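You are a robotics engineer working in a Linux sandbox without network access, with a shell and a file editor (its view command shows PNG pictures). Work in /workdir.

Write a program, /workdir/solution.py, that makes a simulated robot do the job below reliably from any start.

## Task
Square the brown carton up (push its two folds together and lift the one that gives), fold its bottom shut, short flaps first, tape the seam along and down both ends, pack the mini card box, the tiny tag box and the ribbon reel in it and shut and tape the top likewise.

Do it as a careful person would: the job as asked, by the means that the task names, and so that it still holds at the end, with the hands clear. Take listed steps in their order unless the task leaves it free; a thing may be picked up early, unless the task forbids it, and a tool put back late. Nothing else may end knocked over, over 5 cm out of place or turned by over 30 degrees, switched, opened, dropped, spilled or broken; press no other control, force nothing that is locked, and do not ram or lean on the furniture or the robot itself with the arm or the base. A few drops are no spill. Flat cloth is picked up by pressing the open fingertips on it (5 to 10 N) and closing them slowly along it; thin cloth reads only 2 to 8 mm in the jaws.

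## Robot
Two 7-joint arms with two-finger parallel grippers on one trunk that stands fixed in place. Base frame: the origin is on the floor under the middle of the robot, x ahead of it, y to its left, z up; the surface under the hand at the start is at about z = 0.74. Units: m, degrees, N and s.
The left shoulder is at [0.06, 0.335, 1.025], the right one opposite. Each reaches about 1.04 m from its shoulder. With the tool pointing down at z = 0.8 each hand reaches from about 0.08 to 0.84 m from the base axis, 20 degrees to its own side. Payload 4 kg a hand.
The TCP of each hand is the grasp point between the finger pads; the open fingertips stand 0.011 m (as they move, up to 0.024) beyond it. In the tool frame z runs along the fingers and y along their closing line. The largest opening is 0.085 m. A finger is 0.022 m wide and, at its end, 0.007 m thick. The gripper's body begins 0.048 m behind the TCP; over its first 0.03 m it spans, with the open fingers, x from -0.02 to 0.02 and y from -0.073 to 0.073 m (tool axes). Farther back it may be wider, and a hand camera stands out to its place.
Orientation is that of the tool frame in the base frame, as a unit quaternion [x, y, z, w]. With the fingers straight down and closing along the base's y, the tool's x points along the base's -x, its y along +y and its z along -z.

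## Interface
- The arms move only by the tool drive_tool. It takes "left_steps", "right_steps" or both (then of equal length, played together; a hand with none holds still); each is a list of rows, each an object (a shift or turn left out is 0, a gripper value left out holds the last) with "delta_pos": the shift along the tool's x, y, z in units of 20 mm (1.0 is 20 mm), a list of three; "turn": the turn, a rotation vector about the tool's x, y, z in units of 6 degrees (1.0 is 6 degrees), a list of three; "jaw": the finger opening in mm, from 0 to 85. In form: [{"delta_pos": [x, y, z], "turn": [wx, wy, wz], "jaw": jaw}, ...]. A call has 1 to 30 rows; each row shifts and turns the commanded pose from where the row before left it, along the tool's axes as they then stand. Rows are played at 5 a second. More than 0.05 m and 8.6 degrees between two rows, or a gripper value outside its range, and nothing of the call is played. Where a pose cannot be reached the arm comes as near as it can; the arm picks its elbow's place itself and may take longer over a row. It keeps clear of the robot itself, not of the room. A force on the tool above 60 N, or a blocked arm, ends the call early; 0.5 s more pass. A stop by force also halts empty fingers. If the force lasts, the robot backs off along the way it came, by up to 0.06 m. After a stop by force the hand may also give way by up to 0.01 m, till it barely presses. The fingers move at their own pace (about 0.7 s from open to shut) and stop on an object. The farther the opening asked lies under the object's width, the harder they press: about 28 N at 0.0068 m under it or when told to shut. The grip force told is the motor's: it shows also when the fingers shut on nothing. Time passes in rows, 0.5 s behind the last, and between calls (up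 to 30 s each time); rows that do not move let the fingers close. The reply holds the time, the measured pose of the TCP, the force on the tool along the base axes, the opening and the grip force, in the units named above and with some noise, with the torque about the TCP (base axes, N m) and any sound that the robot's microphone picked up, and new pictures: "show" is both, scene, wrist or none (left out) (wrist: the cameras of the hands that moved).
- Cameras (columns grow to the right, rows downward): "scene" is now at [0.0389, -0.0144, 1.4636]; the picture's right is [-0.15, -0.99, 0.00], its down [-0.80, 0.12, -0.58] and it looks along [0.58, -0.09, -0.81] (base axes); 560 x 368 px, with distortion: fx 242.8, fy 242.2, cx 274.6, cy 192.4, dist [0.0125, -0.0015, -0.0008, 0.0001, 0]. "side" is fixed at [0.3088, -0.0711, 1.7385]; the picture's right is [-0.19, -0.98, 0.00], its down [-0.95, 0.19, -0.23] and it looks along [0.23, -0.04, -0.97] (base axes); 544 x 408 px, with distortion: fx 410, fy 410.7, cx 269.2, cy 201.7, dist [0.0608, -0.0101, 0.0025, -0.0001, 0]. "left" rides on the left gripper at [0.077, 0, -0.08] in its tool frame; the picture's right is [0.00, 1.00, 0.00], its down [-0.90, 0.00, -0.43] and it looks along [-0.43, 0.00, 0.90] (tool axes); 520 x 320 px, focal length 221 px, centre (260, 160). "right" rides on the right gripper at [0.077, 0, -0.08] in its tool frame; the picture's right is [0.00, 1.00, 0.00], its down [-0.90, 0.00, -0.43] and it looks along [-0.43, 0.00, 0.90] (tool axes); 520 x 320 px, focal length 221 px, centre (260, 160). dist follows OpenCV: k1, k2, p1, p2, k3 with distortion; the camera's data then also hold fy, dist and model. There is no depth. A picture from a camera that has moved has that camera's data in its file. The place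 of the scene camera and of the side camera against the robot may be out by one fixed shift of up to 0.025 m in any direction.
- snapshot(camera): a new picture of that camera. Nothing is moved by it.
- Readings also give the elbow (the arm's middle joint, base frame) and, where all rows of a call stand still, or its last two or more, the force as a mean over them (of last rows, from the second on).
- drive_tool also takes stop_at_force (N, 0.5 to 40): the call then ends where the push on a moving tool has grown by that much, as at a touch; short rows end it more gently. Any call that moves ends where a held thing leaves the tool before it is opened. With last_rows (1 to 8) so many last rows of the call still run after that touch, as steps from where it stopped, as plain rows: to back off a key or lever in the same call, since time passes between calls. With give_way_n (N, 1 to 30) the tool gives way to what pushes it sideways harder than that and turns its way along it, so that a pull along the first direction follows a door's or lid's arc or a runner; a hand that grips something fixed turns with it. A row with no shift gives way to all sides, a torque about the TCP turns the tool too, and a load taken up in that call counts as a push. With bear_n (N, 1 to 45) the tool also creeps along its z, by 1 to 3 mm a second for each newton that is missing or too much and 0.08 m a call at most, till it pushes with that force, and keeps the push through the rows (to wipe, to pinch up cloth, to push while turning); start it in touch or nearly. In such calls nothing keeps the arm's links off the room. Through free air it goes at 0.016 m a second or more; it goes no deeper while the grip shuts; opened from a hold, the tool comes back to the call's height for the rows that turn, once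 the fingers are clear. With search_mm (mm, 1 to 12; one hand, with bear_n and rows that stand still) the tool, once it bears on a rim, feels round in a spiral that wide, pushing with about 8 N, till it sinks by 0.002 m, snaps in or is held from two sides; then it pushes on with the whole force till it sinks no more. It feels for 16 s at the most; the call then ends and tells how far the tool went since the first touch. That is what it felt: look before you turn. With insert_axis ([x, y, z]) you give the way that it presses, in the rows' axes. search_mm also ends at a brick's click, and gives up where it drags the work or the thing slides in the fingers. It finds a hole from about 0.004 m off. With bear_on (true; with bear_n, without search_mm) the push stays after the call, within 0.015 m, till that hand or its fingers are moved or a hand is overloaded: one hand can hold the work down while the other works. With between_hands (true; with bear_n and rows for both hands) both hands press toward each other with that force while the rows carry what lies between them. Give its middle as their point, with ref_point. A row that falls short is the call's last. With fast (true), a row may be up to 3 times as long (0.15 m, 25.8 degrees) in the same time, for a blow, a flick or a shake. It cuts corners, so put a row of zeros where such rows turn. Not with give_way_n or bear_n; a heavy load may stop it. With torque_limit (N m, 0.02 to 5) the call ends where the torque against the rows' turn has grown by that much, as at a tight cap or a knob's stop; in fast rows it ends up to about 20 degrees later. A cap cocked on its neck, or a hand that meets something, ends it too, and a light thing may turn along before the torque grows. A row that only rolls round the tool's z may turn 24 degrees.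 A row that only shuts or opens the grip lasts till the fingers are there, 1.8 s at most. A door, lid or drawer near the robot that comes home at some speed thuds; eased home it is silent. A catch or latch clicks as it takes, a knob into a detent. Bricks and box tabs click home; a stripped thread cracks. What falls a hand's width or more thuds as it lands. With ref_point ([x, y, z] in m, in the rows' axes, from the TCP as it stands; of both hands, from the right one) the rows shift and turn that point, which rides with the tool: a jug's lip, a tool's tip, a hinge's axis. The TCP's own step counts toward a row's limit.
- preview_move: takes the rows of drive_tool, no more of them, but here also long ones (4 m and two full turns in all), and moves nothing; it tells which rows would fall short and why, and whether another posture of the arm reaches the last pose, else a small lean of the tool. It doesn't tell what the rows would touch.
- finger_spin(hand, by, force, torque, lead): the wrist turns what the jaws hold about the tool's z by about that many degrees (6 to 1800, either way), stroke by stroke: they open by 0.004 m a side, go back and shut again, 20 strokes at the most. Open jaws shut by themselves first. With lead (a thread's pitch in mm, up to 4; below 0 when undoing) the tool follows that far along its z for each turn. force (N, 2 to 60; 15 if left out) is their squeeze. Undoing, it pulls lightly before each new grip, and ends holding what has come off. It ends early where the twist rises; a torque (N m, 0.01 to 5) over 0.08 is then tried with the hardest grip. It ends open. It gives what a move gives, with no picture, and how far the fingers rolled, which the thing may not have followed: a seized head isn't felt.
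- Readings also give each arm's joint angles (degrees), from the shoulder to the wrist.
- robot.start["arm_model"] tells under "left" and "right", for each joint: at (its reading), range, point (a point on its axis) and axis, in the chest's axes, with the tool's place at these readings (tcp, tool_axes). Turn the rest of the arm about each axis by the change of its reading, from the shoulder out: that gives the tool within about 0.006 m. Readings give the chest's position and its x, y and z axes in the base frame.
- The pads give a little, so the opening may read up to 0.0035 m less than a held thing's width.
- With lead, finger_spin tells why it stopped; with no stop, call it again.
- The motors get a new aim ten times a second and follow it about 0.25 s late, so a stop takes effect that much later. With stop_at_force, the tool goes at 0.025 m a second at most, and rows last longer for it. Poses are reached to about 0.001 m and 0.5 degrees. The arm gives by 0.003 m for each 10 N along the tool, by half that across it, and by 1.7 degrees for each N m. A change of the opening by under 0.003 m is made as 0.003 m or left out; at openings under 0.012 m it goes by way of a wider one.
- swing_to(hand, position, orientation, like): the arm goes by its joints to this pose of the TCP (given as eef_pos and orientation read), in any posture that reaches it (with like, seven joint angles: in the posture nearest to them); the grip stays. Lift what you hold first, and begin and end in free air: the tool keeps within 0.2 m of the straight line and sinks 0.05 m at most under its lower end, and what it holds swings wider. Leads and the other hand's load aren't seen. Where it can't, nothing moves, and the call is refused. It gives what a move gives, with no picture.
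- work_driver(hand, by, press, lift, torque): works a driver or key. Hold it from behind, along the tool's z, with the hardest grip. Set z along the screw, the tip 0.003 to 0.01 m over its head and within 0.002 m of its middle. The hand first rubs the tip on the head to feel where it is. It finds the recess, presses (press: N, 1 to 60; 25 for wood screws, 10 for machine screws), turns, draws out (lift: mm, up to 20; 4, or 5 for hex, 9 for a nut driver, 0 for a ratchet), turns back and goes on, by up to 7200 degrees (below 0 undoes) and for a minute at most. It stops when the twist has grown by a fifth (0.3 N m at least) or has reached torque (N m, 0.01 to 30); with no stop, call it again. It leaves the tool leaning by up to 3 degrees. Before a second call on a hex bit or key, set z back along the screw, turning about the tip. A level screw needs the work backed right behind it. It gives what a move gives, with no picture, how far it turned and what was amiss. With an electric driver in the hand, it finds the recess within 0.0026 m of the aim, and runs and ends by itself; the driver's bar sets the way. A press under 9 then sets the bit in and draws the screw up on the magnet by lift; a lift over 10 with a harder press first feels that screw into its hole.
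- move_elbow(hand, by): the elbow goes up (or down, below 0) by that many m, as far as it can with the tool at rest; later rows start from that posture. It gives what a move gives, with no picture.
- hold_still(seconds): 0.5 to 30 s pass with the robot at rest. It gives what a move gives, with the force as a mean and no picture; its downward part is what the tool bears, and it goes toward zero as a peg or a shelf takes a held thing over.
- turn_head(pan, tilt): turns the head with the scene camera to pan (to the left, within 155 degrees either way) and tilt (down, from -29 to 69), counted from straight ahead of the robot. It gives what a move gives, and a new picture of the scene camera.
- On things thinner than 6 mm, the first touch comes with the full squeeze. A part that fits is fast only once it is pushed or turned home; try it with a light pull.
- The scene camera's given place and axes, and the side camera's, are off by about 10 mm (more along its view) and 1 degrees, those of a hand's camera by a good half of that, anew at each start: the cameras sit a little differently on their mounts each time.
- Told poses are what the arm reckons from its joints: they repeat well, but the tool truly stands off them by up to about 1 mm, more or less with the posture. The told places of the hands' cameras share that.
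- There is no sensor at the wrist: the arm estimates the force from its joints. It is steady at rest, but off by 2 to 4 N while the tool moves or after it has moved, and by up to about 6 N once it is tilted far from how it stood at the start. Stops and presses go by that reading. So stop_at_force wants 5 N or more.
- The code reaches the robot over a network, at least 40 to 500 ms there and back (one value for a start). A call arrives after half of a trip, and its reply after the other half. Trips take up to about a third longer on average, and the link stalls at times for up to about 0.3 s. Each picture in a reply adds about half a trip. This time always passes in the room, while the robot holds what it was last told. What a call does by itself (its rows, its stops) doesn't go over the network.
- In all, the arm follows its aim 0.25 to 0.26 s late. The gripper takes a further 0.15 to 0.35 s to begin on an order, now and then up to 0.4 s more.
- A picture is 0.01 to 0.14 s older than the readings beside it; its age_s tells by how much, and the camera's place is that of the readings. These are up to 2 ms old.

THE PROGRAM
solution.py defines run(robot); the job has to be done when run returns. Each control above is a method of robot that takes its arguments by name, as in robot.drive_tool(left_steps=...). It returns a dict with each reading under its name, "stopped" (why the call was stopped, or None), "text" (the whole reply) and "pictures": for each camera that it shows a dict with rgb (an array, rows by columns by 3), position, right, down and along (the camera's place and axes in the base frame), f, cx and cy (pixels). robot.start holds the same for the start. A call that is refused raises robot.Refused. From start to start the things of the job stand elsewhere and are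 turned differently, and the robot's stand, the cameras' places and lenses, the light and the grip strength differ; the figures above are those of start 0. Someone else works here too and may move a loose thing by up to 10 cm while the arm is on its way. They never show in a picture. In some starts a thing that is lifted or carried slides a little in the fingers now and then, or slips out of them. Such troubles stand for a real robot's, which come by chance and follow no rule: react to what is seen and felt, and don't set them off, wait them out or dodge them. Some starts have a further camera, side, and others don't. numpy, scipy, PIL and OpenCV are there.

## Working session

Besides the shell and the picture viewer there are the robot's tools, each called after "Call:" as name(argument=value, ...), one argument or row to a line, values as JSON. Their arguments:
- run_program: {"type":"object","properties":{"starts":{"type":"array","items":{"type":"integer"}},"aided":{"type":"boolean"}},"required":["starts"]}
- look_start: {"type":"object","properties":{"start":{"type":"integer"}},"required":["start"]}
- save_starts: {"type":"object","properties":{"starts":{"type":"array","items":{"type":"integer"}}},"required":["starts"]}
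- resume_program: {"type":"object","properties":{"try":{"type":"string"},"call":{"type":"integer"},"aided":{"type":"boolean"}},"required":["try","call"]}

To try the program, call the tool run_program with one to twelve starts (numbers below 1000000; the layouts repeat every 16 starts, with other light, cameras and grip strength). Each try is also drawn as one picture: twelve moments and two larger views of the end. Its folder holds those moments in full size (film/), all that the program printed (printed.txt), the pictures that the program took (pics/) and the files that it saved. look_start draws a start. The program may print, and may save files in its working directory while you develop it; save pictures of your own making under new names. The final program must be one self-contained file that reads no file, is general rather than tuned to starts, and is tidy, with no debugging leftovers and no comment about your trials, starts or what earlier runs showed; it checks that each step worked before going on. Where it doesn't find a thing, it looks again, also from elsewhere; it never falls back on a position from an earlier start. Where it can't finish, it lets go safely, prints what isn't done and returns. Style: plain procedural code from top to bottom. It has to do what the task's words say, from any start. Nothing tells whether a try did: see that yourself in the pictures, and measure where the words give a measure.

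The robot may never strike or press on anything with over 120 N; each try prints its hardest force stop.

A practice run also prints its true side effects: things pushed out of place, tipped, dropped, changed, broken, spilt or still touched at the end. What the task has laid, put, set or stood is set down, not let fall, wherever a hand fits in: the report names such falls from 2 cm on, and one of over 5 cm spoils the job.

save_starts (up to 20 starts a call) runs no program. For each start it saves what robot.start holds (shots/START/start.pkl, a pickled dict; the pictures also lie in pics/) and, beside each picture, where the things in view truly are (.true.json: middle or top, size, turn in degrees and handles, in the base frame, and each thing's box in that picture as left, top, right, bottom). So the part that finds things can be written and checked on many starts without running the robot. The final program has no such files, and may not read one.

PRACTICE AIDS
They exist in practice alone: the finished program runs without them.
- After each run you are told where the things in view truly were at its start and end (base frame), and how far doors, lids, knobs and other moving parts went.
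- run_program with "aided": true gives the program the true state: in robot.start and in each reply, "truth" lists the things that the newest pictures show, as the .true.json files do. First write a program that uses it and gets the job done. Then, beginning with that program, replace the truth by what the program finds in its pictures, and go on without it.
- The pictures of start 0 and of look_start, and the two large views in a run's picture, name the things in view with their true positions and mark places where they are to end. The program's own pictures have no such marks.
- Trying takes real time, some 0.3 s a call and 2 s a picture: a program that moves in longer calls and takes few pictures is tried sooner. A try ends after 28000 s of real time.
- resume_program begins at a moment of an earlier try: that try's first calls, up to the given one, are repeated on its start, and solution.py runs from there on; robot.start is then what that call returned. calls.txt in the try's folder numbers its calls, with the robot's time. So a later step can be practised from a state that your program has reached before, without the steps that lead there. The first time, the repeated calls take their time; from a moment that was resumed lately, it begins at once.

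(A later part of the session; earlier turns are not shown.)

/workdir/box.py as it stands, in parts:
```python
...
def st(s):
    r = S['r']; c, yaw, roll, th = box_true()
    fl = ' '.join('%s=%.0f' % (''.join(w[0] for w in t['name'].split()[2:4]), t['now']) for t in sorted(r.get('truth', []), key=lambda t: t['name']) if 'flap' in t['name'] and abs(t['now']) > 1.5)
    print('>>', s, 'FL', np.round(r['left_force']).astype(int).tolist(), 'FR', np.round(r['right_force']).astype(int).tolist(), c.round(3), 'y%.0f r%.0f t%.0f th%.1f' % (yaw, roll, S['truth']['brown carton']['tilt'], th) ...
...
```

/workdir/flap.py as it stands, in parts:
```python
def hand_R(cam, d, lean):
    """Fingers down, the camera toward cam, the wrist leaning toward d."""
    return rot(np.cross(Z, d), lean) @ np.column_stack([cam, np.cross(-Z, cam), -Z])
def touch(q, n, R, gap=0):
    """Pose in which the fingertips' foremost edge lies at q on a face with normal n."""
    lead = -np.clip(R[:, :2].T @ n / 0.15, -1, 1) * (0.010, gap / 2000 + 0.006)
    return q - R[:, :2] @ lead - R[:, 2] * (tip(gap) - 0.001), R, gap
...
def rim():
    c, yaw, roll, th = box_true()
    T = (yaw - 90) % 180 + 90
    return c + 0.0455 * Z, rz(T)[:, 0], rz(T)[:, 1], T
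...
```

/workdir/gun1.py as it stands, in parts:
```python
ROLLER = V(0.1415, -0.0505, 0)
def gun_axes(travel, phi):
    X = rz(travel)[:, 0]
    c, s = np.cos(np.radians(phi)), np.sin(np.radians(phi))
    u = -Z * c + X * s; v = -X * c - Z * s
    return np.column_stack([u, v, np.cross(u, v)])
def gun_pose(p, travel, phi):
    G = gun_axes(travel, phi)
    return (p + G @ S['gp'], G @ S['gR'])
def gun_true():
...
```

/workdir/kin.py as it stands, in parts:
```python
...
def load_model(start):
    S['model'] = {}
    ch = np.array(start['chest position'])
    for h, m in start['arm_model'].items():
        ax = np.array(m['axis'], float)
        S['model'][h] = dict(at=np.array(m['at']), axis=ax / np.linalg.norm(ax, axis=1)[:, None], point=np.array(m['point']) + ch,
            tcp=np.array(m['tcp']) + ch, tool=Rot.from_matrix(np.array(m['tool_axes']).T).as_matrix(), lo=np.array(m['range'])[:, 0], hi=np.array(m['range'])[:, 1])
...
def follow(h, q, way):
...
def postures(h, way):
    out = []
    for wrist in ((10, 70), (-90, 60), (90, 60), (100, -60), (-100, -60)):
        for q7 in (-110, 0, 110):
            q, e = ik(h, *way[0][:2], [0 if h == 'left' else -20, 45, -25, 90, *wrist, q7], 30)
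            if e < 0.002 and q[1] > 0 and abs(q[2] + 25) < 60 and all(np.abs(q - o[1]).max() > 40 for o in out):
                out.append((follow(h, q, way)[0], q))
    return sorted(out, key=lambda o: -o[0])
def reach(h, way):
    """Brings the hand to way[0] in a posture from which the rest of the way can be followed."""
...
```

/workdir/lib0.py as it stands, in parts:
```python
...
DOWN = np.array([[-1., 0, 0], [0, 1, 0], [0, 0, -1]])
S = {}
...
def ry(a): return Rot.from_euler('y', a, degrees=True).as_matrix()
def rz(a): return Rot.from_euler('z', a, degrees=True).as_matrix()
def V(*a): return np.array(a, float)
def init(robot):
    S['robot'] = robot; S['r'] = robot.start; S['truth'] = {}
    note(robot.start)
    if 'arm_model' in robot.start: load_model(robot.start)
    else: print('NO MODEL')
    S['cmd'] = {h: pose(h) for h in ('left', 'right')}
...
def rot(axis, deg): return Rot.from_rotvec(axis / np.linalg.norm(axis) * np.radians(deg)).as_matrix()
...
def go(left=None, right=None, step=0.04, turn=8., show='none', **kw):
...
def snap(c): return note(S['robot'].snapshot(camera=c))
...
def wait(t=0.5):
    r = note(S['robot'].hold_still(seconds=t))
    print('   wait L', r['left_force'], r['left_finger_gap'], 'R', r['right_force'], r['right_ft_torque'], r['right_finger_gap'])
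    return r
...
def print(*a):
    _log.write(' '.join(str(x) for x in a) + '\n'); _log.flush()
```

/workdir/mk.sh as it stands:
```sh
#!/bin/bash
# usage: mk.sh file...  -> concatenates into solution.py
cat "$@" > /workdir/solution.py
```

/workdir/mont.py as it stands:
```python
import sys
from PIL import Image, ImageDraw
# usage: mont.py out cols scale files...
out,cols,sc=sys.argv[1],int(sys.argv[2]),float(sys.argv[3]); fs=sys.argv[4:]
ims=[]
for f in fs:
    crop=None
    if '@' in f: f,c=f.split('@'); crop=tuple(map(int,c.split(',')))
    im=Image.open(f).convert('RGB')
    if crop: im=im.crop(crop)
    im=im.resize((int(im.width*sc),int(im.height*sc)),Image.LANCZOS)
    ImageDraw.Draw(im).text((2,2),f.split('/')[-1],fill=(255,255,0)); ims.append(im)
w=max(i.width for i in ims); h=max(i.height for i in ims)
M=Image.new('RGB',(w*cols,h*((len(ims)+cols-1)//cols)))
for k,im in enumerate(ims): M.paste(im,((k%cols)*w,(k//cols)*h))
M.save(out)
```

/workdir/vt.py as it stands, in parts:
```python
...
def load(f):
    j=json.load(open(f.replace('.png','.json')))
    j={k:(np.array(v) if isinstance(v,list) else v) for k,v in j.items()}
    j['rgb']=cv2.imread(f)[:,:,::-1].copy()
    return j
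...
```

View /workdir/tmp/m.png

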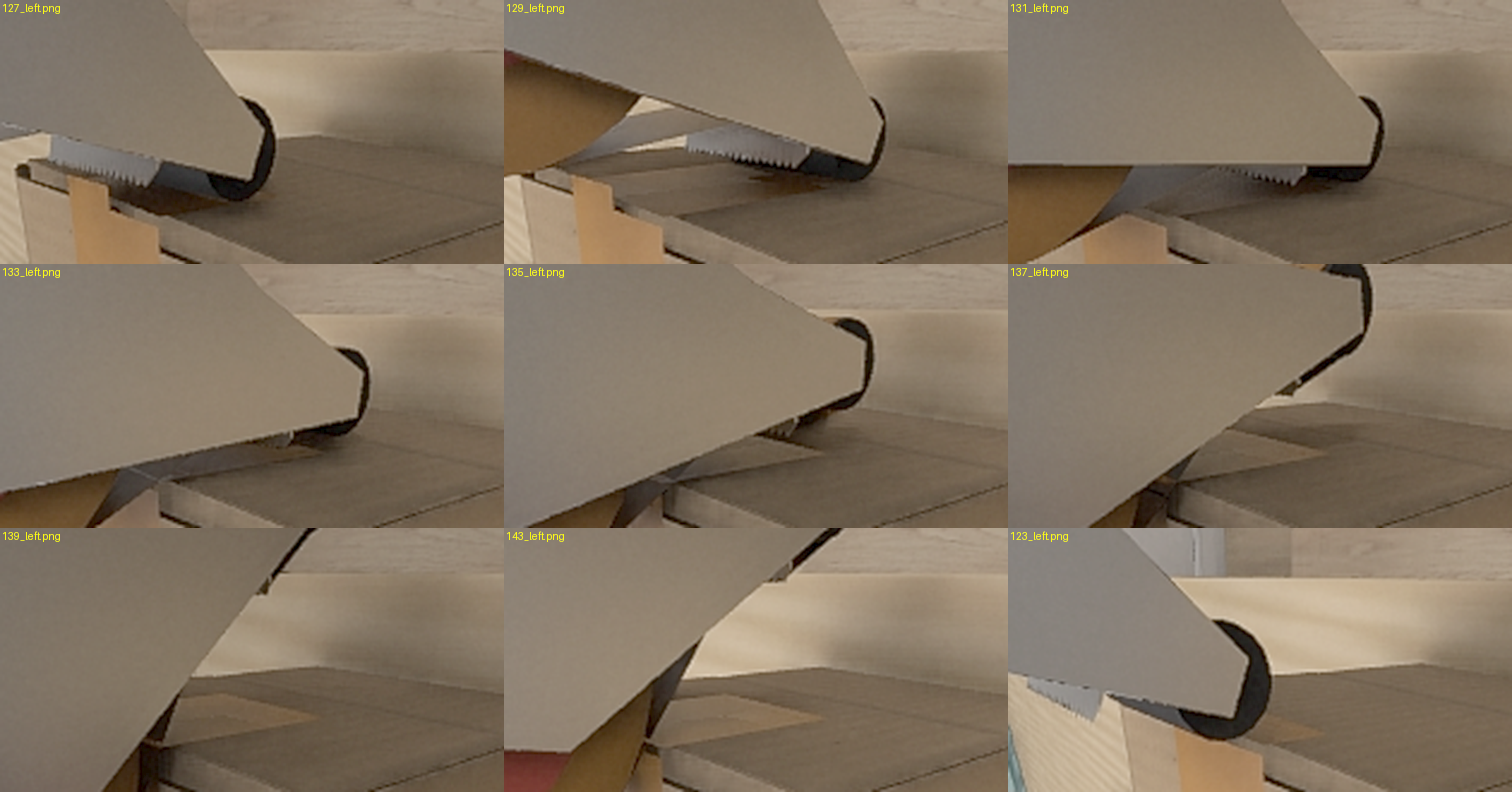

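```bash
cd /workdir
cat off.py k3.py summ.py vt.py; python3 summ.py | cut -c1-230
```

```text
import pickle
exec(open('lib0.py').read().split("_log = ")[0]); exec(open('kin.py').read()); exec(open('gun0.py').read())
st0 = pickle.load(open('shots/0/start.pkl','rb')); load_model(st0)
Z = V(0,0,1)
exec(open('off.py').read())
def tape_way(B,T,top,f0,f1):
    X=rz(T)[:,0]; c=V(*B,top)
    return [gun_pose(c+x*X+z*Z,T,f) for x,z,f in [(-.125,-.045,f0),(-.11,0,f0),(-.09,.012,0),(0,.012,0),(.09,.012,f1),(.11,0,f1),(.11,-.05,f1),(.11,-.05,-40)]]
def best(way):
    out=[]
    for q7 in (-70,):
        q,e=ik('right',*way[0],[-38,58,-10,97,132,-72,q7],30)
        if e<.002: out.append(follow('right',q,way))
    return max(out,key=lambda o:o[0]) if out else (-9,[])
for tau in (0,-15):
    S['gp']=V(-.045,-.017,0)-ROLLER; S['gR']=ry(-tau)@DOWN
    for T in (170,180,190):
      print('tau',tau,'T',T)
      for x in (.42,.46,.5,.54):
        print('  x',x,' '.join('%3.0f/%3.0f'%tuple(best(tape_way((x,y),T,top,25,-55))[0] for top in (.903,.838)) for y in (-.12,-.18,-.24,-.30)))
m,qs=best(tape_way((.5,-.24),180,.838,25,-55)); print(np.array(qs)[::2].round().astype(int))
import pickle, json, glob
for s in range(16):
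    th={}
    for c in ['scene','side','left','right']:
        try: j=json.load(open(f'shots/{s}/pics/000_{c}.true.json'))
        except Exception as e: continue
        for t in j['things']: th[t['name']]=t
    d=pickle.load(open(f'shots/{s}/start.pkl','rb'))
    print('---',s,list(d['pictures']),d['left_eef_pos'],d['right_eef_pos'],d['head pan, tilt'],d['chest position'])
    for n,t in sorted(th.items()):
        if 'flap' in n or 'wall' in n: continue
        print('  ',n,t.get('centre',t.get('top')),t.get('size'),t.get('yaw'),t.get('handles',''))
    print('  ',sorted(n[13:] for n in th if 'flap' in n or 'wall' in n), th.get('brown carton left wall',{}).get('now'))
import json, numpy as np, cv2
np.set_printoptions(precision=4, suppress=True, linewidth=160)
def load(f):
    j=json.load(open(f.replace('.png','.json')))
    j={k:(np.array(v) if isinstance(v,list) else v) for k,v in j.items()}
    j['rgb']=cv2.imread(f)[:,:,::-1].copy()
    return j
def project(c,P):
    P=np.asarray(P,float); d=P-c['position']
    z=d@c['along']; x=d@c['right']/z; y=d@c['down']/z
    if 'dist' in c:
        k1,k2,p1,p2,k3=c['dist']; r2=x*x+y*y; s=1+k1*r2+k2*r2**2+k3*r2**3
        x,y=x*s+2*p1*x*y+p2*(r2+2*x*x), y*s+p1*(r2+2*y*y)+2*p2*x*y
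    return np.stack([c['cx']+c['f']*x, c['cy']+c.get('fy',c['f'])*y],-1)
def ray(c,u,v):
    if 'dist' in c:
        K=np.array([[c['f'],0,c['cx']],[0,c.get('fy',c['f']),c['cy']],[0,0,1]])
        x,y=cv2.undistortPoints(np.array([[[u,v]]],float),K,np.array(c['dist'],float))[0,0]
    else: x,y=(u-c['cx'])/c['f'],(v-c['cy'])/c['f']
    return c['along']+x*c['right']+y*c['down']
def onz(c,u,v,z):
    d=ray(c,u,v); return c['position']+d*(z-c['position'][2])/d[2]
def ortho(c,o,ex,ey,w,h,res,grid=0.01):
    # o: centre; ex right, ey up
    xs=(np.arange(int(w/res))+.5)*res-w/2; ys=h/2-(np.arange(int(h/res))+.5)*res
    P=np.asarray(o)+xs[None,:,None]*np.asarray(ex)+ys[:,None,None]*np.asarray(ey)
    uv=(project(c,P)-0.5).astype(np.float32)
    im=cv2.remap(c['rgb'],uv[...,0],uv[...,1],cv2.INTER_CUBIC)
    if grid:
        for x in np.arange(-round(w/2/grid),round(w/2/grid)+1):
            for y in np.arange(-round(h/2/grid),round(h/2/grid)+1):
                cv2.circle(im,(int((x*grid+w/2)/res),int((h/2-y*grid)/res)),2 if x%5==0 and y%5==0 else 1,(0,255,255) if x or y else (0,255,0),-1)
    return im
def save(f,im): cv2.imwrite(f,im[:,:,::-1])
--- 0 ['scene', 'right', 'left', 'side'] [0.5148, 0.1741, 1.0267] [0.5595, -0.2827, 0.9825] [-8.6, 54.4] [0.0001, -0.0001, 1.0247]
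   brown carton [0.481, -0.077, 0.742] [0.19, 0.091, 0.004] -83.0 
   brown carton inside [0.442, -0.082, 0.811] [0.178, 0.123] -83.0 
   carton leaflet [0.878, -0.221, 0.873] [0.42, 0.193, 0.265] -81.0 
   mini card box [0.633, 0.079, 0.756] [0.09, 0.055, 0.032] 9.0 
   red tape gun [0.538, -0.52, 0.769] [0.307, 0.125, 0.058] 5.0 [[0.447, -0.545, 0.769]]
   ribbon reel [0.764, 0.078, 0.753] [0.052, 0.052, 0.026] -167.0 
   tiny tag box [0.503, 0.1, 0.754] [0.075, 0.05, 0.028] 144.0 
   ['back bottom flap', 'back top flap', 'back wall', 'front bottom flap', 'front top flap', 'left bottom flap', 'left top flap', 'left wall'] 2.0
--- 1 ['scene', 'right', 'left', 'side'] [0.4884, 0.2369, 1.0053] [0.5082, -0.1931, 1.0484] [-1.6, 56.5] [0.0001, 0.0, 1.0249]
   brown carton [0.572, -0.017, 0.742] [0.19, 0.091, 0.004] -87.0 
   brown carton inside [0.532, -0.019, 0.811] [0.178, 0.123] -87.0 
   carton leaflet [0.872, -0.04, 0.873] [0.42, 0.193, 0.265] -103.0 
   mini card box [0.491, 0.163, 0.756] [0.09, 0.055, 0.032] 138.0 
   red tape gun [0.539, -0.456, 0.769] [0.307, 0.125, 0.058] -25.0 [[0.447, -0.432, 0.769]]
   ribbon reel [0.677, 0.122, 0.753] [0.052, 0.052, 0.026] 163.0 
   tiny tag box [0.384, 0.0, 0.754] [0.075, 0.05, 0.028] 97.0 
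   ['back bottom flap', 'back top flap', 'back wall', 'front bottom flap', 'front top flap', 'left bottom flap', 'left top flap', 'left wall'] 2.0
--- 2 ['scene', 'right', 'left', 'side'] [0.498, 0.2171, 1.0637] [0.5145, -0.1755, 1.0114] [-8.1, 60.6] [0.0001, 0.0, 1.0246]
   brown carton [0.425, -0.061, 0.742] [0.19, 0.091, 0.004] -102.0 
   brown carton inside [0.387, -0.053, 0.811] [0.178, 0.123] -102.0 
   carton leaflet [0.793, -0.14, 0.873] [0.42, 0.193, 0.265] -88.0 
   mini card box [0.477, 0.156, 0.756] [0.09, 0.055, 0.032] -95.0 
   red tape gun [0.462, -0.389, 0.769] [0.307, 0.125, 0.058] 16.0 [[0.376, -0.432, 0.769]]
   ribbon reel [0.593, 0.057, 0.753] [0.052, 0.052, 0.026] -128.0 
   tiny tag box [0.382, 0.114, 0.754] [0.075, 0.05, 0.028] 128.0 
   ['back bottom flap', 'back top flap', 'back wall', 'front bottom flap', 'front top flap', 'left bottom flap', 'left top flap', 'left wall'] 2.0
--- 3 ['scene', 'right', 'left', 'side'] [0.426, 0.1734, 1.0671] [0.4144, -0.198, 1.0755] [-4.4, 53.5] [0.0001, 0.0001, 1.0247]
   brown carton [0.522, -0.14, 0.742] [0.19, 0.091, 0.004] -103.0 
   brown carton inside [0.483, -0.132, 0.811] [0.178, 0.123] -103.0 
   mini card box [0.583, 0.125, 0.756] [0.09, 0.055, 0.032] -124.0 
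   red tape gun [0.511, -0.479, 0.769] [0.307, 0.125, 0.058] 0.0 [[0.417, -0.497, 0.769]]
   ribbon reel [0.68, 0.147, 0.753] [0.052, 0.052, 0.026] 22.0 
   tiny tag box [0.589, 0.014, 0.754] [0.075, 0.05, 0.028] 173.0 
   ['back bottom flap', 'back top flap', 'back wall', 'front bottom flap', 'front top flap', 'left bottom flap', 'left top flap', 'left wall'] 2.0
--- 4 ['scene', 'right', 'left', 'side'] [0.538, 0.0753, 1.0297] [0.4644, -0.2821, 1.0148] [-13.1, 60.2] [-0.0, 0.0001, 1.0247]
   brown carton [0.496, -0.151, 0.742] [0.19, 0.091, 0.004] -90.0 
   brown carton inside [0.456, -0.151, 0.811] [0.178, 0.123] -90.0 
   carton leaflet [0.823, -0.16, 0.873] [0.42, 0.193, 0.265] -88.0 
   mini card box [0.635, 0.071, 0.756] [0.09, 0.055, 0.032] 21.0 
   red tape gun [0.448, -0.507, 0.769] [0.307, 0.125, 0.058] 23.0 [[0.368, -0.56, 0.769]]
   ribbon reel [0.493, 0.04, 0.753] [0.052, 0.052, 0.026] -120.0 
   tiny tag box [0.327, 0.001, 0.754] [0.075, 0.05, 0.028] -179.0 
   ['back bottom flap', 'back top flap', 'back wall', 'front bottom flap', 'front top flap', 'left bottom flap', 'left top flap', 'left wall'] 2.0
--- 5 ['scene', 'right', 'left', 'side'] [0.5401, 0.0606, 1.0712] [0.4669, -0.2789, 1.0658] [-9.0, 56.1] [0.0, -0.0001, 1.0247]
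   brown carton [0.559, -0.2, 0.742] [0.19, 0.091, 0.004] -96.0 
   brown carton inside [0.519, -0.195, 0.811] [0.178, 0.123] -96.0 
   mini card box [0.574, 0.035, 0.756] [0.09, 0.055, 0.032] 119.0 
   red tape gun [0.552, -0.499, 0.769] [0.307, 0.125, 0.058] -16.0 [[0.458, -0.49, 0.769]]
   ribbon reel [0.376, -0.049, 0.753] [0.052, 0.052, 0.026] -87.0 
   tiny tag box [0.694, 0.056, 0.754] [0.075, 0.05, 0.028] -52.0 
   ['back bottom flap', 'back top flap', 'back wall', 'front bottom flap', 'front top flap', 'left bottom flap', 'left top flap', 'left wall'] 2.0
--- 6 ['scene', 'right', 'left', 'side'] [0.3744, 0.0426, 1.0242] [0.4931, -0.3799, 0.9887] [-7.4, 56.8] [-0.0001, 0.0001, 1.0249]
   brown carton [0.523, -0.221, 0.742] [0.19, 0.091, 0.004] -106.0 
   brown carton inside [0.485, -0.21, 0.811] [0.178, 0.123] -106.0 
   carton leaflet [0.868, -0.227, 0.873] [0.42, 0.193, 0.265] -80.0 
   mini card box [0.501, 0.018, 0.756] [0.09, 0.055, 0.032] 145.0 
   red tape gun [0.612, -0.534, 0.769] [0.307, 0.125, 0.058] -2.0 [[0.518, -0.549, 0.769]]
   ribbon reel [0.638, -0.084, 0.753] [0.052, 0.052, 0.026] 81.0 
   tiny tag box [0.38, -0.046, 0.754] [0.075, 0.05, 0.028] 50.0 
   ['back bottom flap', 'back top flap', 'back wall', 'front bottom flap', 'front top flap', 'left bottom flap', 'left top flap', 'left wall'] 2.0
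--- 7 ['scene', 'right', 'left', 'side'] [0.4969, 0.2197, 1.034] [0.5398, -0.319, 1.0011] [-1.9, 61.4] [-0.0001, 0.0001, 1.0248]
   brown carton [0.41, -0.111, 0.742] [0.19, 0.091, 0.004] -85.0 
   brown carton inside [0.371, -0.114, 0.811] [0.178, 0.123] -85.0 
   carton leaflet [0.699, -0.041, 0.873] [0.42, 0.193, 0.265] -94.0 
   mini card box [0.454, 0.067, 0.756] [0.09, 0.055, 0.032] 16.0 
   red tape gun [0.411, -0.478, 0.769] [0.307, 0.125, 0.058] -19.0 [[0.317, -0.464, 0.769]]
   ribbon reel [0.526, 0.162, 0.753] [0.052, 0.052, 0.026] -142.0 
   tiny tag box [0.328, 0.102, 0.754] [0.075, 0.05, 0.028] 166.0 
   ['back bottom flap', 'back top flap', 'back wall', 'front bottom flap', 'front top flap', 'left bottom flap', 'left top flap', 'left wall'] 2.0
--- 8 ['scene', 'right', 'left', 'side'] [0.481, 0.2522, 1.029] [0.4557, -0.0599, 0.9957] [30.4, 60.4] [0.0002, 0.0001, 1.0247]
   brown carton [0.427, 0.005, 0.742] [0.19, 0.091, 0.004] -97.0 
   brown carton inside [0.388, 0.01, 0.811] [0.178, 0.123] -97.0 
   carton leaflet [0.82, -0.035, 0.873] [0.42, 0.193, 0.265] -78.0 
   mini card box [0.566, 0.17, 0.756] [0.09, 0.055, 0.032] -73.0 
   red tape gun [0.497, -0.329, 0.769] [0.307, 0.125, 0.058] 17.0 [[0.413, -0.373, 0.769]]
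   ribbon reel [0.29, 0.118, 0.753] [0.052, 0.052, 0.026] -162.0 
   tiny tag box [0.295, 0.215, 0.754] [0.075, 0.05, 0.028] 57.0 
   ['back bottom flap', 'back top flap', 'back wall', 'front bottom flap', 'front top flap', 'left bottom flap', 'left top flap', 'left wall'] 2.0
--- 9 ['scene', 'right', 'left', 'side'] [0.4434, 0.121, 1.063] [0.5, -0.2126, 1.0155] [2.2, 53.2] [0.0001, 0.0001, 1.0248]
   brown carton [0.585, -0.118, 0.742] [0.19, 0.091, 0.004] -74.0 
   brown carton inside [0.547, -0.129, 0.811] [0.178, 0.123] -74.0 
   carton leaflet [0.88, -0.256, 0.873] [0.42, 0.193, 0.265] -92.0 
   mini card box [0.732, 0.092, 0.756] [0.09, 0.055, 0.032] 111.0 
   red tape gun [0.559, -0.508, 0.769] [0.307, 0.125, 0.058] 15.0 [[0.473, -0.549, 0.769]]
   ribbon reel [0.613, 0.058, 0.753] [0.052, 0.052, 0.026] 65.0 
   tiny tag box [0.433, 0.109, 0.754] [0.075, 0.05, 0.028] 42.0 
   ['back bottom flap', 'back top flap', 'back wall', 'front bottom flap', 'front top flap', 'left bottom flap', 'left top flap', 'left wall'] 2.0
--- 10 ['scene', 'right', 'left', 'side'] [0.454, 0.0727, 1.056] [0.5518, -0.2981, 0.9824] [-9.3, 59.8] [0.0001, -0.0001, 1.0248]
   brown carton [0.35, -0.141, 0.742] [0.19, 0.091, 0.004] -105.0 
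   brown carton inside [0.311, -0.131, 0.811] [0.178, 0.123] -105.0 
   carton leaflet [0.702, -0.2, 0.873] [0.42, 0.193, 0.265] -85.0 
   mini card box [0.457, 0.054, 0.756] [0.09, 0.055, 0.032] 99.0 
   red tape gun [0.402, -0.506, 0.769] [0.307, 0.125, 0.058] 13.0 [[0.315, -0.544, 0.769]]
   ribbon reel [0.627, 0.103, 0.753] [0.052, 0.052, 0.026] 5.0 
   tiny tag box [0.327, 0.035, 0.754] [0.075, 0.05, 0.028] 113.0 
   ['back bottom flap', 'back top flap', 'back wall', 'front bottom flap', 'front top flap', 'left bottom flap', 'left top flap', 'left wall'] 2.0
--- 11 ['scene', 'right', 'left', 'side'] [0.4484, 0.1027, 1.0719] [0.5391, -0.3207, 1.005] [-14.1, 55.4] [0.0, 0.0001, 1.0251]
   brown carton [0.502, -0.164, 0.742] [0.19, 0.091, 0.004] -100.0 
   brown carton inside [0.463, -0.157, 0.811] [0.178, 0.123] -100.0 
   carton leaflet [0.83, -0.191, 0.873] [0.42, 0.193, 0.265] -83.0 
   mini card box [0.521, 0.003, 0.756] [0.09, 0.055, 0.032] -85.0 
   red tape gun [0.571, -0.515, 0.769] [0.307, 0.125, 0.058] -5.0 [[0.476, -0.524, 0.769]]
   ribbon reel [0.635, -0.028, 0.753] [0.052, 0.052, 0.026] 131.0 
   tiny tag box [0.622, 0.082, 0.754] [0.075, 0.05, 0.028] -178.0 
   ['back bottom flap', 'back top flap', 'back wall', 'front bottom flap', 'front top flap', 'left bottom flap', 'left top flap', 'left wall'] 2.0
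--- 12 ['scene', 'right', 'left', 'side'] [0.4428, 0.1256, 1.0776] [0.4774, -0.2595, 1.0099] [-4.1, 58.3] [0.0001, -0.0, 1.0247]
   brown carton [0.467, -0.086, 0.742] [0.19, 0.091, 0.004] -20.0 
   brown carton inside [0.453, -0.124, 0.811] [0.178, 0.123] -20.0 
   mini card box [0.54, 0.098, 0.756] [0.09, 0.055, 0.032] 113.0 
   red tape gun [0.557, -0.462, 0.769] [0.307, 0.125, 0.058] -17.0 [[0.462, -0.45, 0.769]]
   ribbon reel [0.652, 0.126, 0.753] [0.052, 0.052, 0.026] 51.0 
   tiny tag box [0.347, 0.106, 0.754] [0.075, 0.05, 0.028] 89.0 
   ['back bottom flap', 'back top flap', 'back wall', 'front bottom flap', 'front top flap', 'left bottom flap', 'left top flap', 'left wall'] 2.0
--- 13 ['scene', 'right', 'left', 'side'] [0.5105, 0.1868, 0.9816] [0.5396, -0.2812, 0.9895] [-21.9, 55.2] [0.0001, -0.0, 1.0246]
   brown carton [0.512, -0.137, 0.742] [0.19, 0.091, 0.004] -98.0 
   brown carton inside [0.473, -0.131, 0.811] [0.178, 0.123] -98.0 
   carton leaflet [0.906, -0.134, 0.873] [0.42, 0.193, 0.265] -83.0 
   mini card box [0.558, 0.03, 0.756] [0.09, 0.055, 0.032] 176.0 
   red tape gun [0.534, -0.513, 0.769] [0.307, 0.125, 0.058] 1.0 [[0.441, -0.532, 0.769]]
   ribbon reel [0.703, 0.001, 0.753] [0.052, 0.052, 0.026] 137.0 
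   tiny tag box [0.43, 0.05, 0.754] [0.075, 0.05, 0.028] -133.0 
   ['back bottom flap', 'back top flap', 'back wall', 'front bottom flap', 'front top flap', 'left bottom flap', 'left top flap', 'left wall'] 2.0
--- 14 ['scene', 'right', 'left', 'side'] [0.5283, 0.1275, 1.0249] [0.5071, -0.369, 0.9857] [-12.4, 60.2] [0.0001, -0.0001, 1.0249]
   brown carton [0.431, -0.161, 0.742] [0.19, 0.091, 0.004] -21.0 
   brown carton inside [0.417, -0.198, 0.811] [0.178, 0.123] -21.0 
   carton leaflet [0.792, -0.284, 0.873] [0.42, 0.193, 0.265] -87.0 
   mini card box [0.616, 0.067, 0.756] [0.09, 0.055, 0.032] 98.0 
   red tape gun [0.51, -0.546, 0.769] [0.307, 0.125, 0.058] 8.0 [[0.419, -0.576, 0.769]]
   ribbon reel [0.451, 0.032, 0.753] [0.052, 0.052, 0.026] 25.0 
   tiny tag box [0.343, 0.062, 0.754] [0.075, 0.05, 0.028] -54.0 
   ['back bottom flap', 'back top flap', 'back wall', 'front bottom flap', 'front top flap', 'left bottom flap', 'left top flap', 'left wall'] 2.0
--- 15 ['scene', 'right', 'left', 'side'] [0.4492, 0.0985, 1.0641] [0.4867, -0.2432, 1.0008] [-13.5, 59.9] [-0.0001, -0.0, 1.0248]
   brown carton [0.502, -0.161, 0.742] [0.19, 0.091, 0.004] -112.0 
   brown carton inside [0.465, -0.146, 0.811] [0.178, 0.123] -112.0 
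   carton leaflet [0.865, -0.207, 0.873] [0.42, 0.193, 0.265] -73.0 
   mini card box [0.484, 0.086, 0.756] [0.09, 0.055, 0.032] 90.0 
   red tape gun [0.485, -0.491, 0.769] [0.307, 0.125, 0.058] -8.0 [[0.39, -0.494, 0.769]]
   ribbon reel [0.676, 0.113, 0.753] [0.052, 0.052, 0.026] 144.0 
   tiny tag box [0.373, 0.076, 0.754] [0.075, 0.05, 0.028] -65.0 
   ['back bottom flap', 'back top flap', 'back wall', 'front bottom flap', 'front top flap', 'left bottom flap', 'left top flap', 'left wall'] 2.0
```

```bash
cd /workdir && python3 mont.py tmp/m.png 4 0.7 $(for s in 0 1 2 3 4 5 6 7 8 9 10 11 12 13 14 15; do ls shots/$s/pics/*scene.png; done)
```

```text
(no output)
```

View /workdir/tmp/m.png

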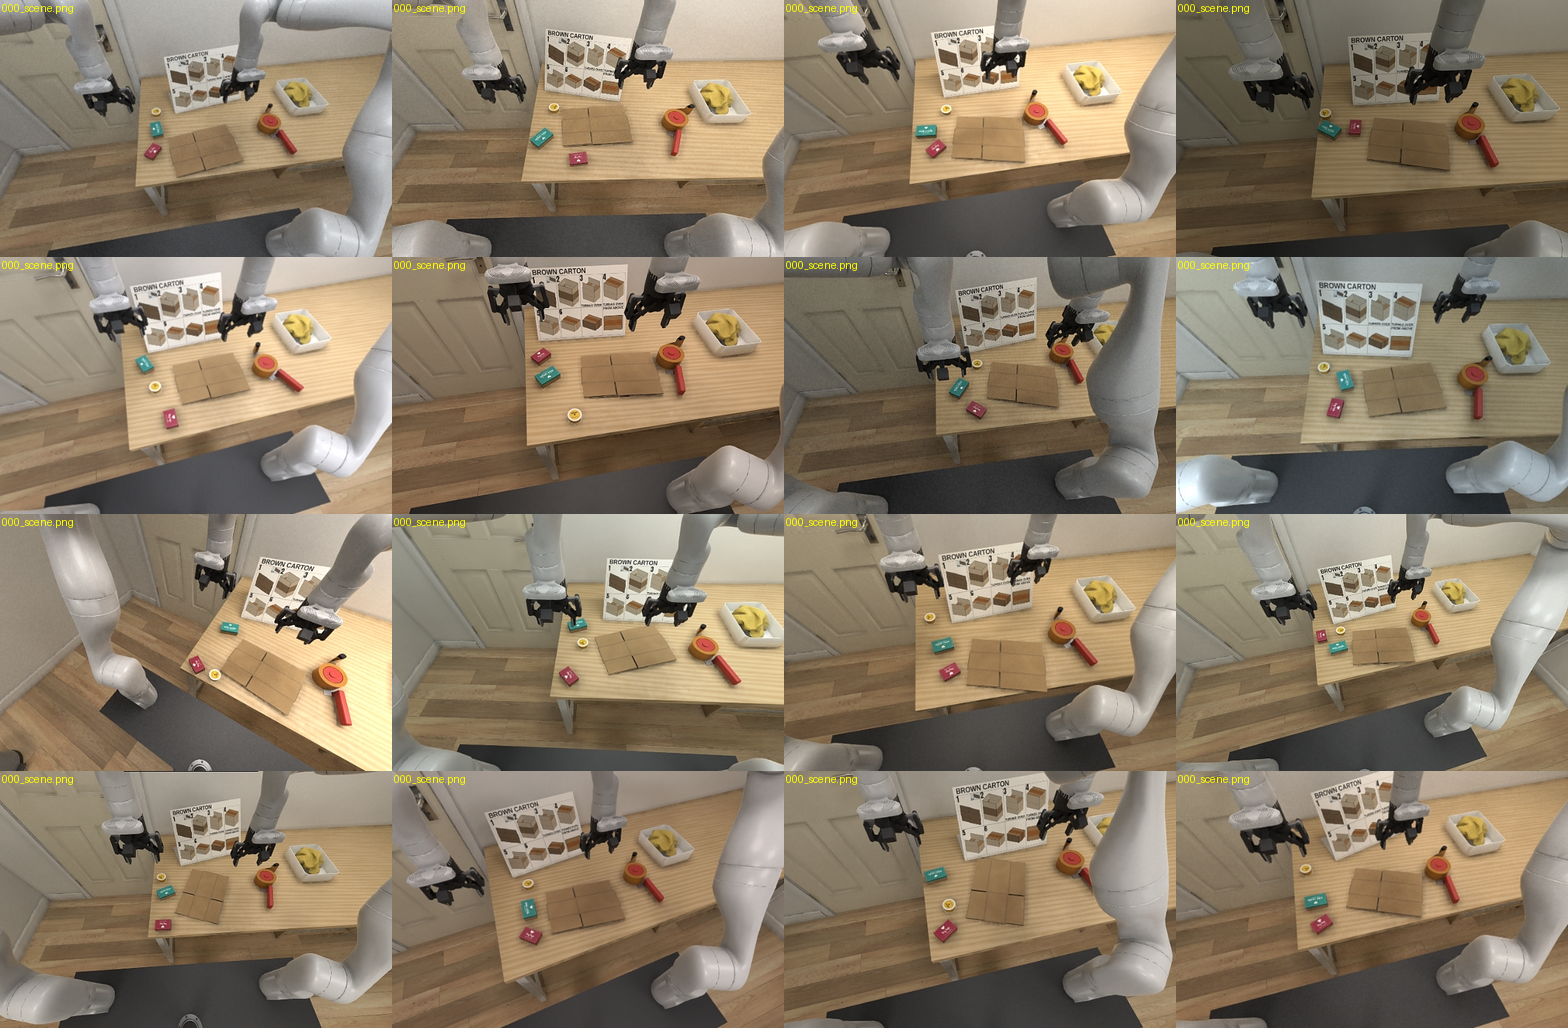

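```bash
cd /workdir && python3 - <<'E'
import pickle,numpy as np
d=pickle.load(open('shots/0/start.pkl','rb'))
m=d['arm_model']['right']
for a,p,r in zip(m['axis'],m['point'],m['range']): print(a,p,r)
E
ls runs/027_start0/ runs/027_start0/film; python3 -c "
from PIL import Image
print(Image.open('/workdir/runs/027_start0/film.png').size)"
```

```text
[0.0, 0.0, 1.0] [0.06, -0.33, -0.1284] [-175.0, 175.0]
[0.4483, 0.8939, 0.0] [0.0576, -0.3348, 0.0] [-126.0, 126.0]
[-0.6029, 0.3023, -0.7383] [0.1816, -0.4041, 0.1553] [-175.0, 175.0]
[-0.3707, 0.7133, 0.5948] [0.306, -0.4632, 0.3145] [2.0, 145.0]
[-0.8138, -0.5581, 0.162] [0.4733, -0.3423, 0.2845] [-175.0, 175.0]
[-0.5656, 0.8247, -0.0004] [0.5594, -0.283, 0.2673] [-117.0, 117.0]
[-0.001, -0.0002, 1.0] [0.5595, -0.2829, 0.0999] [-175.0, 175.0]
runs/027_start0/:
calls.txt
film
film.png
log.txt
pics
printed.txt
solution.py

runs/027_start0/film:
00_344s.png
01_344s.png
02_358s.png
03_364s.png
04_366s.png
05_370s.png
06_371s.png
07_375s.png
08_376s.png
09_378s.png
10_381s.png
11_382s.png
(1280, 1000)
```

View /workdir/runs/027_start0/film.png

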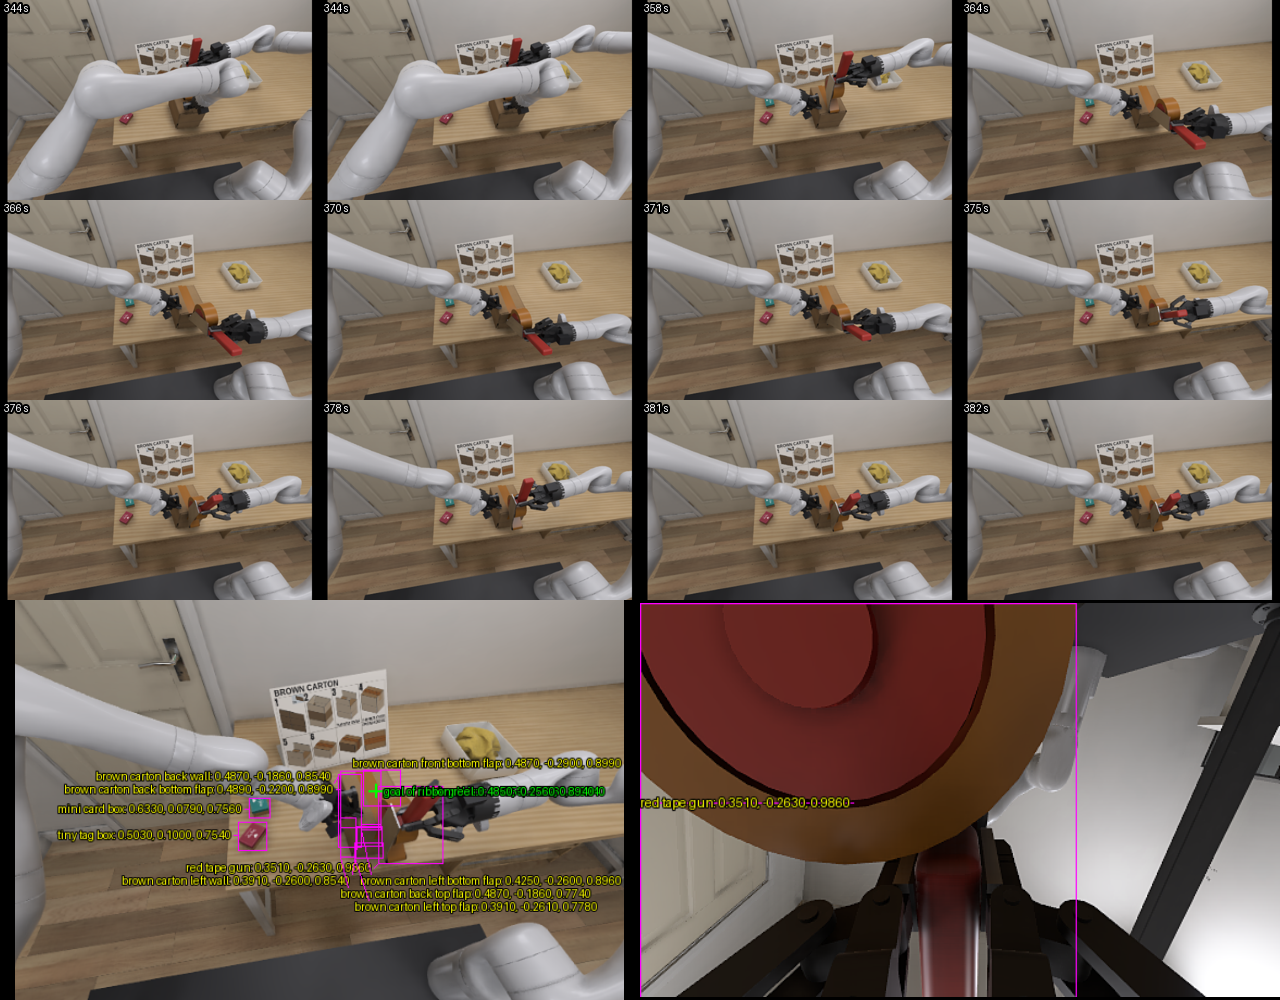

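```bash
cd /workdir
cat > off.py <<'E'
import pickle, json
exec(open('lib0.py').read().split("_log = ")[0]); exec(open('kin.py').read()); exec(open('gun1.py').read())
st0 = pickle.load(open('shots/0/start.pkl','rb')); load_model(st0)
Z = V(0,0,1); TABLE=.74
def layout(s):
    th={}
    for c in ['scene','side','left','right']:
        try: j=json.load(open(f'shots/{s}/pics/000_{c}.true.json'))
        except Exception as e: continue
        for t in j['things']: th[t['name']]=t
    return th
E
cat > k4.py <<'E'
exec(open('off.py').read())
S['gp']=V(-.04,-.017,0)-ROLLER; S['gR']=rz(180)@DOWN
def tape_way(B,T,top,f0=10,f1=-58):
    X=rz(T)[:,0]; c=V(*B,top)
    return [gun_pose(c+x*X+z*Z,T,f) for x,z,f in [(-.125,.05,0),(-.125,-.045,f0),(-.11,0,f0),(-.09,.012,0),(0.09,.012,0),(.115,.016,f1),(.11,-.06,f1),(.12,-.06,-32)]]
def pitched(xy,yaw,p):
    a=np.radians(p)
    return V(*xy,TABLE+.19*np.sin(a)+.032*np.cos(a)), rz(yaw)@ry(p)@rz(180)@DOWN
for yend in (-30,-55,-90):
  out=[]
  for s in range(16):
    g=layout(s)['red tape gun']; p=V(*g['centre'])+rz(g['yaw'])@V(-.04,-.017,0)
    end=V(min(p[0],.44),p[1])
    way=[(p+.15*Z,pitched(p[:2],g['yaw'],0)[1])]+[pitched(p[:2]+(end-p[:2])*f,g['yaw']+(yend-g['yaw'])*f,50*f) for f in np.linspace(0,1,6)]
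    way+=[(V(end[0],min(end[1],-.42),1.08),way[-1][1]),(V(.45,-.42,1.12),gun_pose(Z,183,0)[1])]
    r=postures('right',way+tape_way((.49,-.25),183,.902)); r2=postures('right',way+tape_way((.49,-.25),183,.836))
    out.append('%.0f/%.0f'%(r[0][0],r2[0][0]))
  print(yend,out)
print(np.array(follow('right',r[0][1],way+tape_way((.49,-.25),183,.836))[1])[::3].round().astype(int))
E
python3 k4.py
```

```text
-30 ['-1/-1', '-1/-1', '-1/-1', '-1/-1', '-1/-1', '-1/-1', '-1/-1', '-1/-1', '-1/-1', '-1/-1', '-1/-1', '-1/-1', '-1/-1', '-1/-1', '-1/-1', '-1/-1']
-55 ['-1/-1', '-1/-1', '-1/-1', '-1/-1', '-1/-1', '-1/-1', '-1/-1', '-1/-1', '-1/-1', '-1/-1', '-1/-1', '-1/-1', '-1/-1', '-1/-1', '-1/-1', '-1/-1']
-90 ['5/5', '9/9', '9/9', '8/8', '6/6', '8/8', '4/4', '9/9', '9/9', '6/6', '6/6', '6/6', '9/9', '6/6', '2/2', '8/8']
[[-43  26 -26 102  13  55   4]
 [-38  41 -20 111  25  33  -7]
 [-40  44 -23  93  14  61 -20]
 [-46  48 -23  80   2  80 -32]
 [-57  51 -25  78 -12  86 -43]
 [-62  43 -29  73 -20  99 -53]
 [-65  51 -39  71 -34 109 -61]
 [-53  59 -40  73 -45 100 -61]
 [-34  67 -35  57 -53  94 -65]
 [-31  73 -32  53 -52  95 -72]
 [-46  57 -32  94 -51  88 -42]
 [-62  53 -32 120 -41  81   3]
 [-72  63 -28 129 -28  70  41]
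 [-61  60 -25 123 -37  76  15]]
```

```bash
cd /workdir
cat > flip.py <<'E'

def put_gun():
    c, X, Y, T = rim()
    p, R = S['cmd']['right']
    go(right=[(p + 0.03 * X, R), (p + 0.04 * X + 0.10 * Z, R)], step=0.01, show='scene'); snap('left')
    q, Q = S['cmd']['left']
    go(left=[(q + 0.03 * Z, Q), (q + 0.10 * Z - 0.12 * Y, Q)])
    p, R = S['gun_home']
    go(right=[(V(0.45, -0.47, 1.12), gun_axes(183, 0) @ rz(180) @ DOWN), (p + 0.25 * Z, R)], show='scene'); gun_true()
    go(right=[(p + 0.14 * Z, R), (p, R)], step=0.01, show='scene'); gun_true()
    go(right=[(p, R, 45)]); go(right=[(p + 0.15 * Z, R, 45)], show='scene')
    print('>> gun', S['truth']['red tape gun'])
def side_hand2(h, c, A, half, psi, tilt, out):
    z = A if h == 'left' else -A
    R = rot(A, psi) @ np.column_stack([Z, np.cross(z, Z), z])
    edge = (0.011 * abs(np.cos(np.radians(psi))) + 0.007 * abs(np.sin(np.radians(psi)))) * Z
    T = rot(np.cross(Z, z), tilt)
    return c - z * (half + out) + edge - T @ (edge + 0.024 * z), T @ R, 0
def flip():
    c, X, Y, T = rim()
    def two(*way, **kw): return go(**{h: [side_hand2(h, V(c[0], c[1], TABLE + w[0]), Y, 0.071, *w[1:]) for w in way] for h in ('left', 'right')}, **kw)
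    for h in ('left', 'right'):
        reach(h, [side_hand2(h, V(c[0], c[1], TABLE + w[0]), Y, 0.071, *w[1:]) for w in [(0.22, 90, 30, 0.05), (0.084, 90, 30, 0), (0.155, 90, 0, 0), (0.155, 0, 0, 0), (0.155, -90, 0, 0), (0.08, -90, 30, 0)]])
    two((0.084, 90, 30, 0.025)); st('near')
    two((0.084, 90, 30, -0.005), step=0.004, show='scene'); st('squeezed')
    two((0.155, 90, 30, -0.005), (0.155, 90, 0, -0.005), step=0.015, turn=5); st('up')
    two((0.155, 0, 0, -0.005), turn=6, show='scene'); st('half')
    two((0.155, -90, 0, -0.005), (0.155, -90, 30, -0.005), turn=6, show='scene'); st('turned')
    two((0.084, -90, 30, -0.005), step=0.01); st('low')
    two((0.076, -90, 30, -0.005), step=0.003); st('down')
    two((0.076, -90, 30, 0.02), step=0.003); st('let go')
    two((0.08, -90, 30, 0.04), (0.25, -90, 45, 0.06), show='scene'); st('clear')
def flare():
    c, X, Y, T = rim()
    def side(d, a, off=0, dz=0):
        a = np.radians(a); n = d * np.cos(a) + Z * np.sin(a)
        return touch(c + dz * Z + d * (0.0675 - 0.05 * np.sin(a)) + Z * 0.05 * np.cos(a) - n * off, -n, hand_R(d, d, 15))
    def two(*way, **kw): return go(left=[side(-Y, *w) for w in way], right=[side(Y, *w) for w in way], **kw)
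    for h, d in (('left', -Y), ('right', Y)):
        reach(h, [side(d, 0, -0.02, 0.08), side(d, 0, 0.02), side(d, -45)])
    two((0, 0.022, 0.04), (0, 0.022), step=0.02); st('inside')
    two((0,), (-15,), (-30,), (-45,), step=0.008, show='scene'); st('flared'); wait(2)
    two((-20,), (0, 0.01, 0.01), (0, 0, 0.07), (0, -0.12, 0.12), step=0.015, show='scene'); st('flare off')
def run(robot):
    init(robot); snap('scene'); snap('side')
    S['gun_home'] = V(0.538, -0.52, 0.769) + rz(5) @ V(-0.04, -0.017, 0.003), rz(185) @ DOWN
    put_gun()
    c, X, Y, T = rim()
    reach('right', [(c - 0.13 * X + 0.15 * Y + 0.05 * Z, hand_R(-Y, Y, 50), 85)]); snap('right')
    go(right=[(S['cmd']['right'][0] + 0.1 * Z + 0.1 * Y, S['cmd']['right'][1])])
    flip(); flare()
    reach('left', [(V(0.45, -0.05, 1.0), DOWN, 55)])
    reach('right', [(V(0.45, -0.30, 1.02), hand_R(Y * 0 - V(0, -1, 0), V(0, -1, 0), 90), 85)]); snap('right'); snap('scene')
E
./mk.sh lib0.py kin.py box.py flap.py gun1.py flip.py
```

```text
(no output)
```

Call:
resume_program(
  try="027_start0",
  call=110,
  aided=true,
)

```text
start 0: the program ran to its end; ended at 481 s after 33 calls; force stops 0; side effects: none; picture: runs/028_start0/film.png
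truly, at the start (base frame, m): brown carton middle [0.481, -0.077, 0.742], turned -83.0 degrees; mini card box middle [0.633, 0.079, 0.756], turned 9.0 degrees; brown carton inside top [0.442, -0.082, 0.811], turned -83.0 degrees; tiny tag box middle [0.503, 0.1, 0.754], turned 144.0 degrees; ribbon reel middle [0.764, 0.078, 0.753], turned -167.0 degrees; brown carton back top flap middle [0.576, -0.202, 0.75], turned to 0.0 degrees (shut 90.0, open 0.0); brown carton back wall middle [0.497, -0.211, 0.75], turned to 178.0 degrees (shut 90.0, open 0.0); brown carton back bottom flap middle [0.417, -0.221, 0.75], turned to 0.0 degrees (shut 90.0, open 0.0); red tape gun middle [0.538, -0.52, 0.769], turned 5.0 degrees; brown carton front top flap middle [0.56, -0.068, 0.742], turned to 0.0 degrees (shut 90.0, open 0.0); brown carton left top flap middle [0.553, -0.041, 0.748], turned to 0.0 degrees (shut 90.0, open 0.0); brown carton left wall middle [0.478, -0.05, 0.748], turned to 2.0 degrees (shut 90.0, open 0.0); brown carton front bottom flap middle [0.401, -0.087, 0.742], turned to 0.0 degrees (shut 90.0, open 0.0); carton leaflet middle [0.878, -0.221, 0.873], turned -81.0 degrees; brown carton left bottom flap middle [0.402, -0.059, 0.748], turned to 0.0 degrees (shut 90.0, open 0.0)
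truly, at the end (base frame, m): brown carton middle [0.527, -0.09, 0.787], turned 159.0 degrees; mini card box middle [0.633, 0.079, 0.756], turned 9.0 degrees; brown carton inside top [0.552, -0.026, 0.748], turned 159.0 degrees; tiny tag box middle [0.504, 0.104, 0.754], turned 148.0 degrees; ribbon reel middle [0.764, 0.078, 0.753], turned -167.0 degrees; brown carton right top flap middle [0.459, 0.01, 0.864], turned to 0.0 degrees (shut 90.0, open 0.0); brown carton front top flap middle [0.523, -0.102, 0.865], turned to -20.2 degrees (shut 90.0, open 0.0); brown carton back top flap middle [0.576, 0.053, 0.865], turned to -20.9 degrees (shut 90.0, open 0.0); brown carton right wall middle [0.459, 0.01, 0.787], turned to 87.2 degrees (shut 90.0, open 0.0); brown carton left top flap middle [0.64, -0.059, 0.864], turned to -0.0 degrees (shut 90.0, open 0.0); red tape gun middle [0.503, -0.167, 0.769], turned 169.0 degrees; brown carton back wall middle [0.571, 0.041, 0.787], turned to 92.8 degrees (shut 90.0, open 0.0); brown carton right bottom flap middle [0.492, -0.001, 0.746], turned to 89.9 degrees (shut 90.0, open 0.0); brown carton front bottom flap middle [0.54, -0.058, 0.742], turned to 90.2 degrees (shut 90.0, open 0.0); brown carton left wall middle [0.64, -0.059, 0.787], turned to 87.2 degrees (shut 90.0, open 0.0); brown carton back bottom flap middle [0.559, 0.009, 0.742], turned to 90.1 degrees (shut 90.0, open 0.0)
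truly, parts that move: brown carton back top flap turns from 90 (shut) to 0 (open) degrees: 0 at the start, -43 to 1.4 on the way, -20.9 at the end; brown carton back wall turns from 90 (shut) to 0 (open) degrees: 178 at the start, 92.8 to 178 on the way, 92.8 at the end; brown carton back bottom flap turns from 90 (shut) to 0 (open) degrees: 0 at the start, 0 to 90.4 on the way, 90.1 at the end; brown carton front top flap turns from 90 (shut) to 0 (open) degrees: 0 at the start, -41.8 to 0 on the way, -20.2 at the end; brown carton left top flap turns from 90 (shut) to 0 (open) degrees: 0 at the start, 0 to 0 on the way, -0 at the end; brown carton left wall turns from 90 (shut) to 0 (open) degrees: 2 at the start, 2 to 87.2 on the way, 87.2 at the end; brown carton front bottom flap turns from 90 (shut) to 0 (open) degrees: 0 at the start, 0 to 90.4 on the way, 90.2 at the end; brown carton left bottom flap turns from 90 (shut) to 0 (open) degrees: 0 at the start, 0 to 90.6 on the way, 89.8 at the end
```

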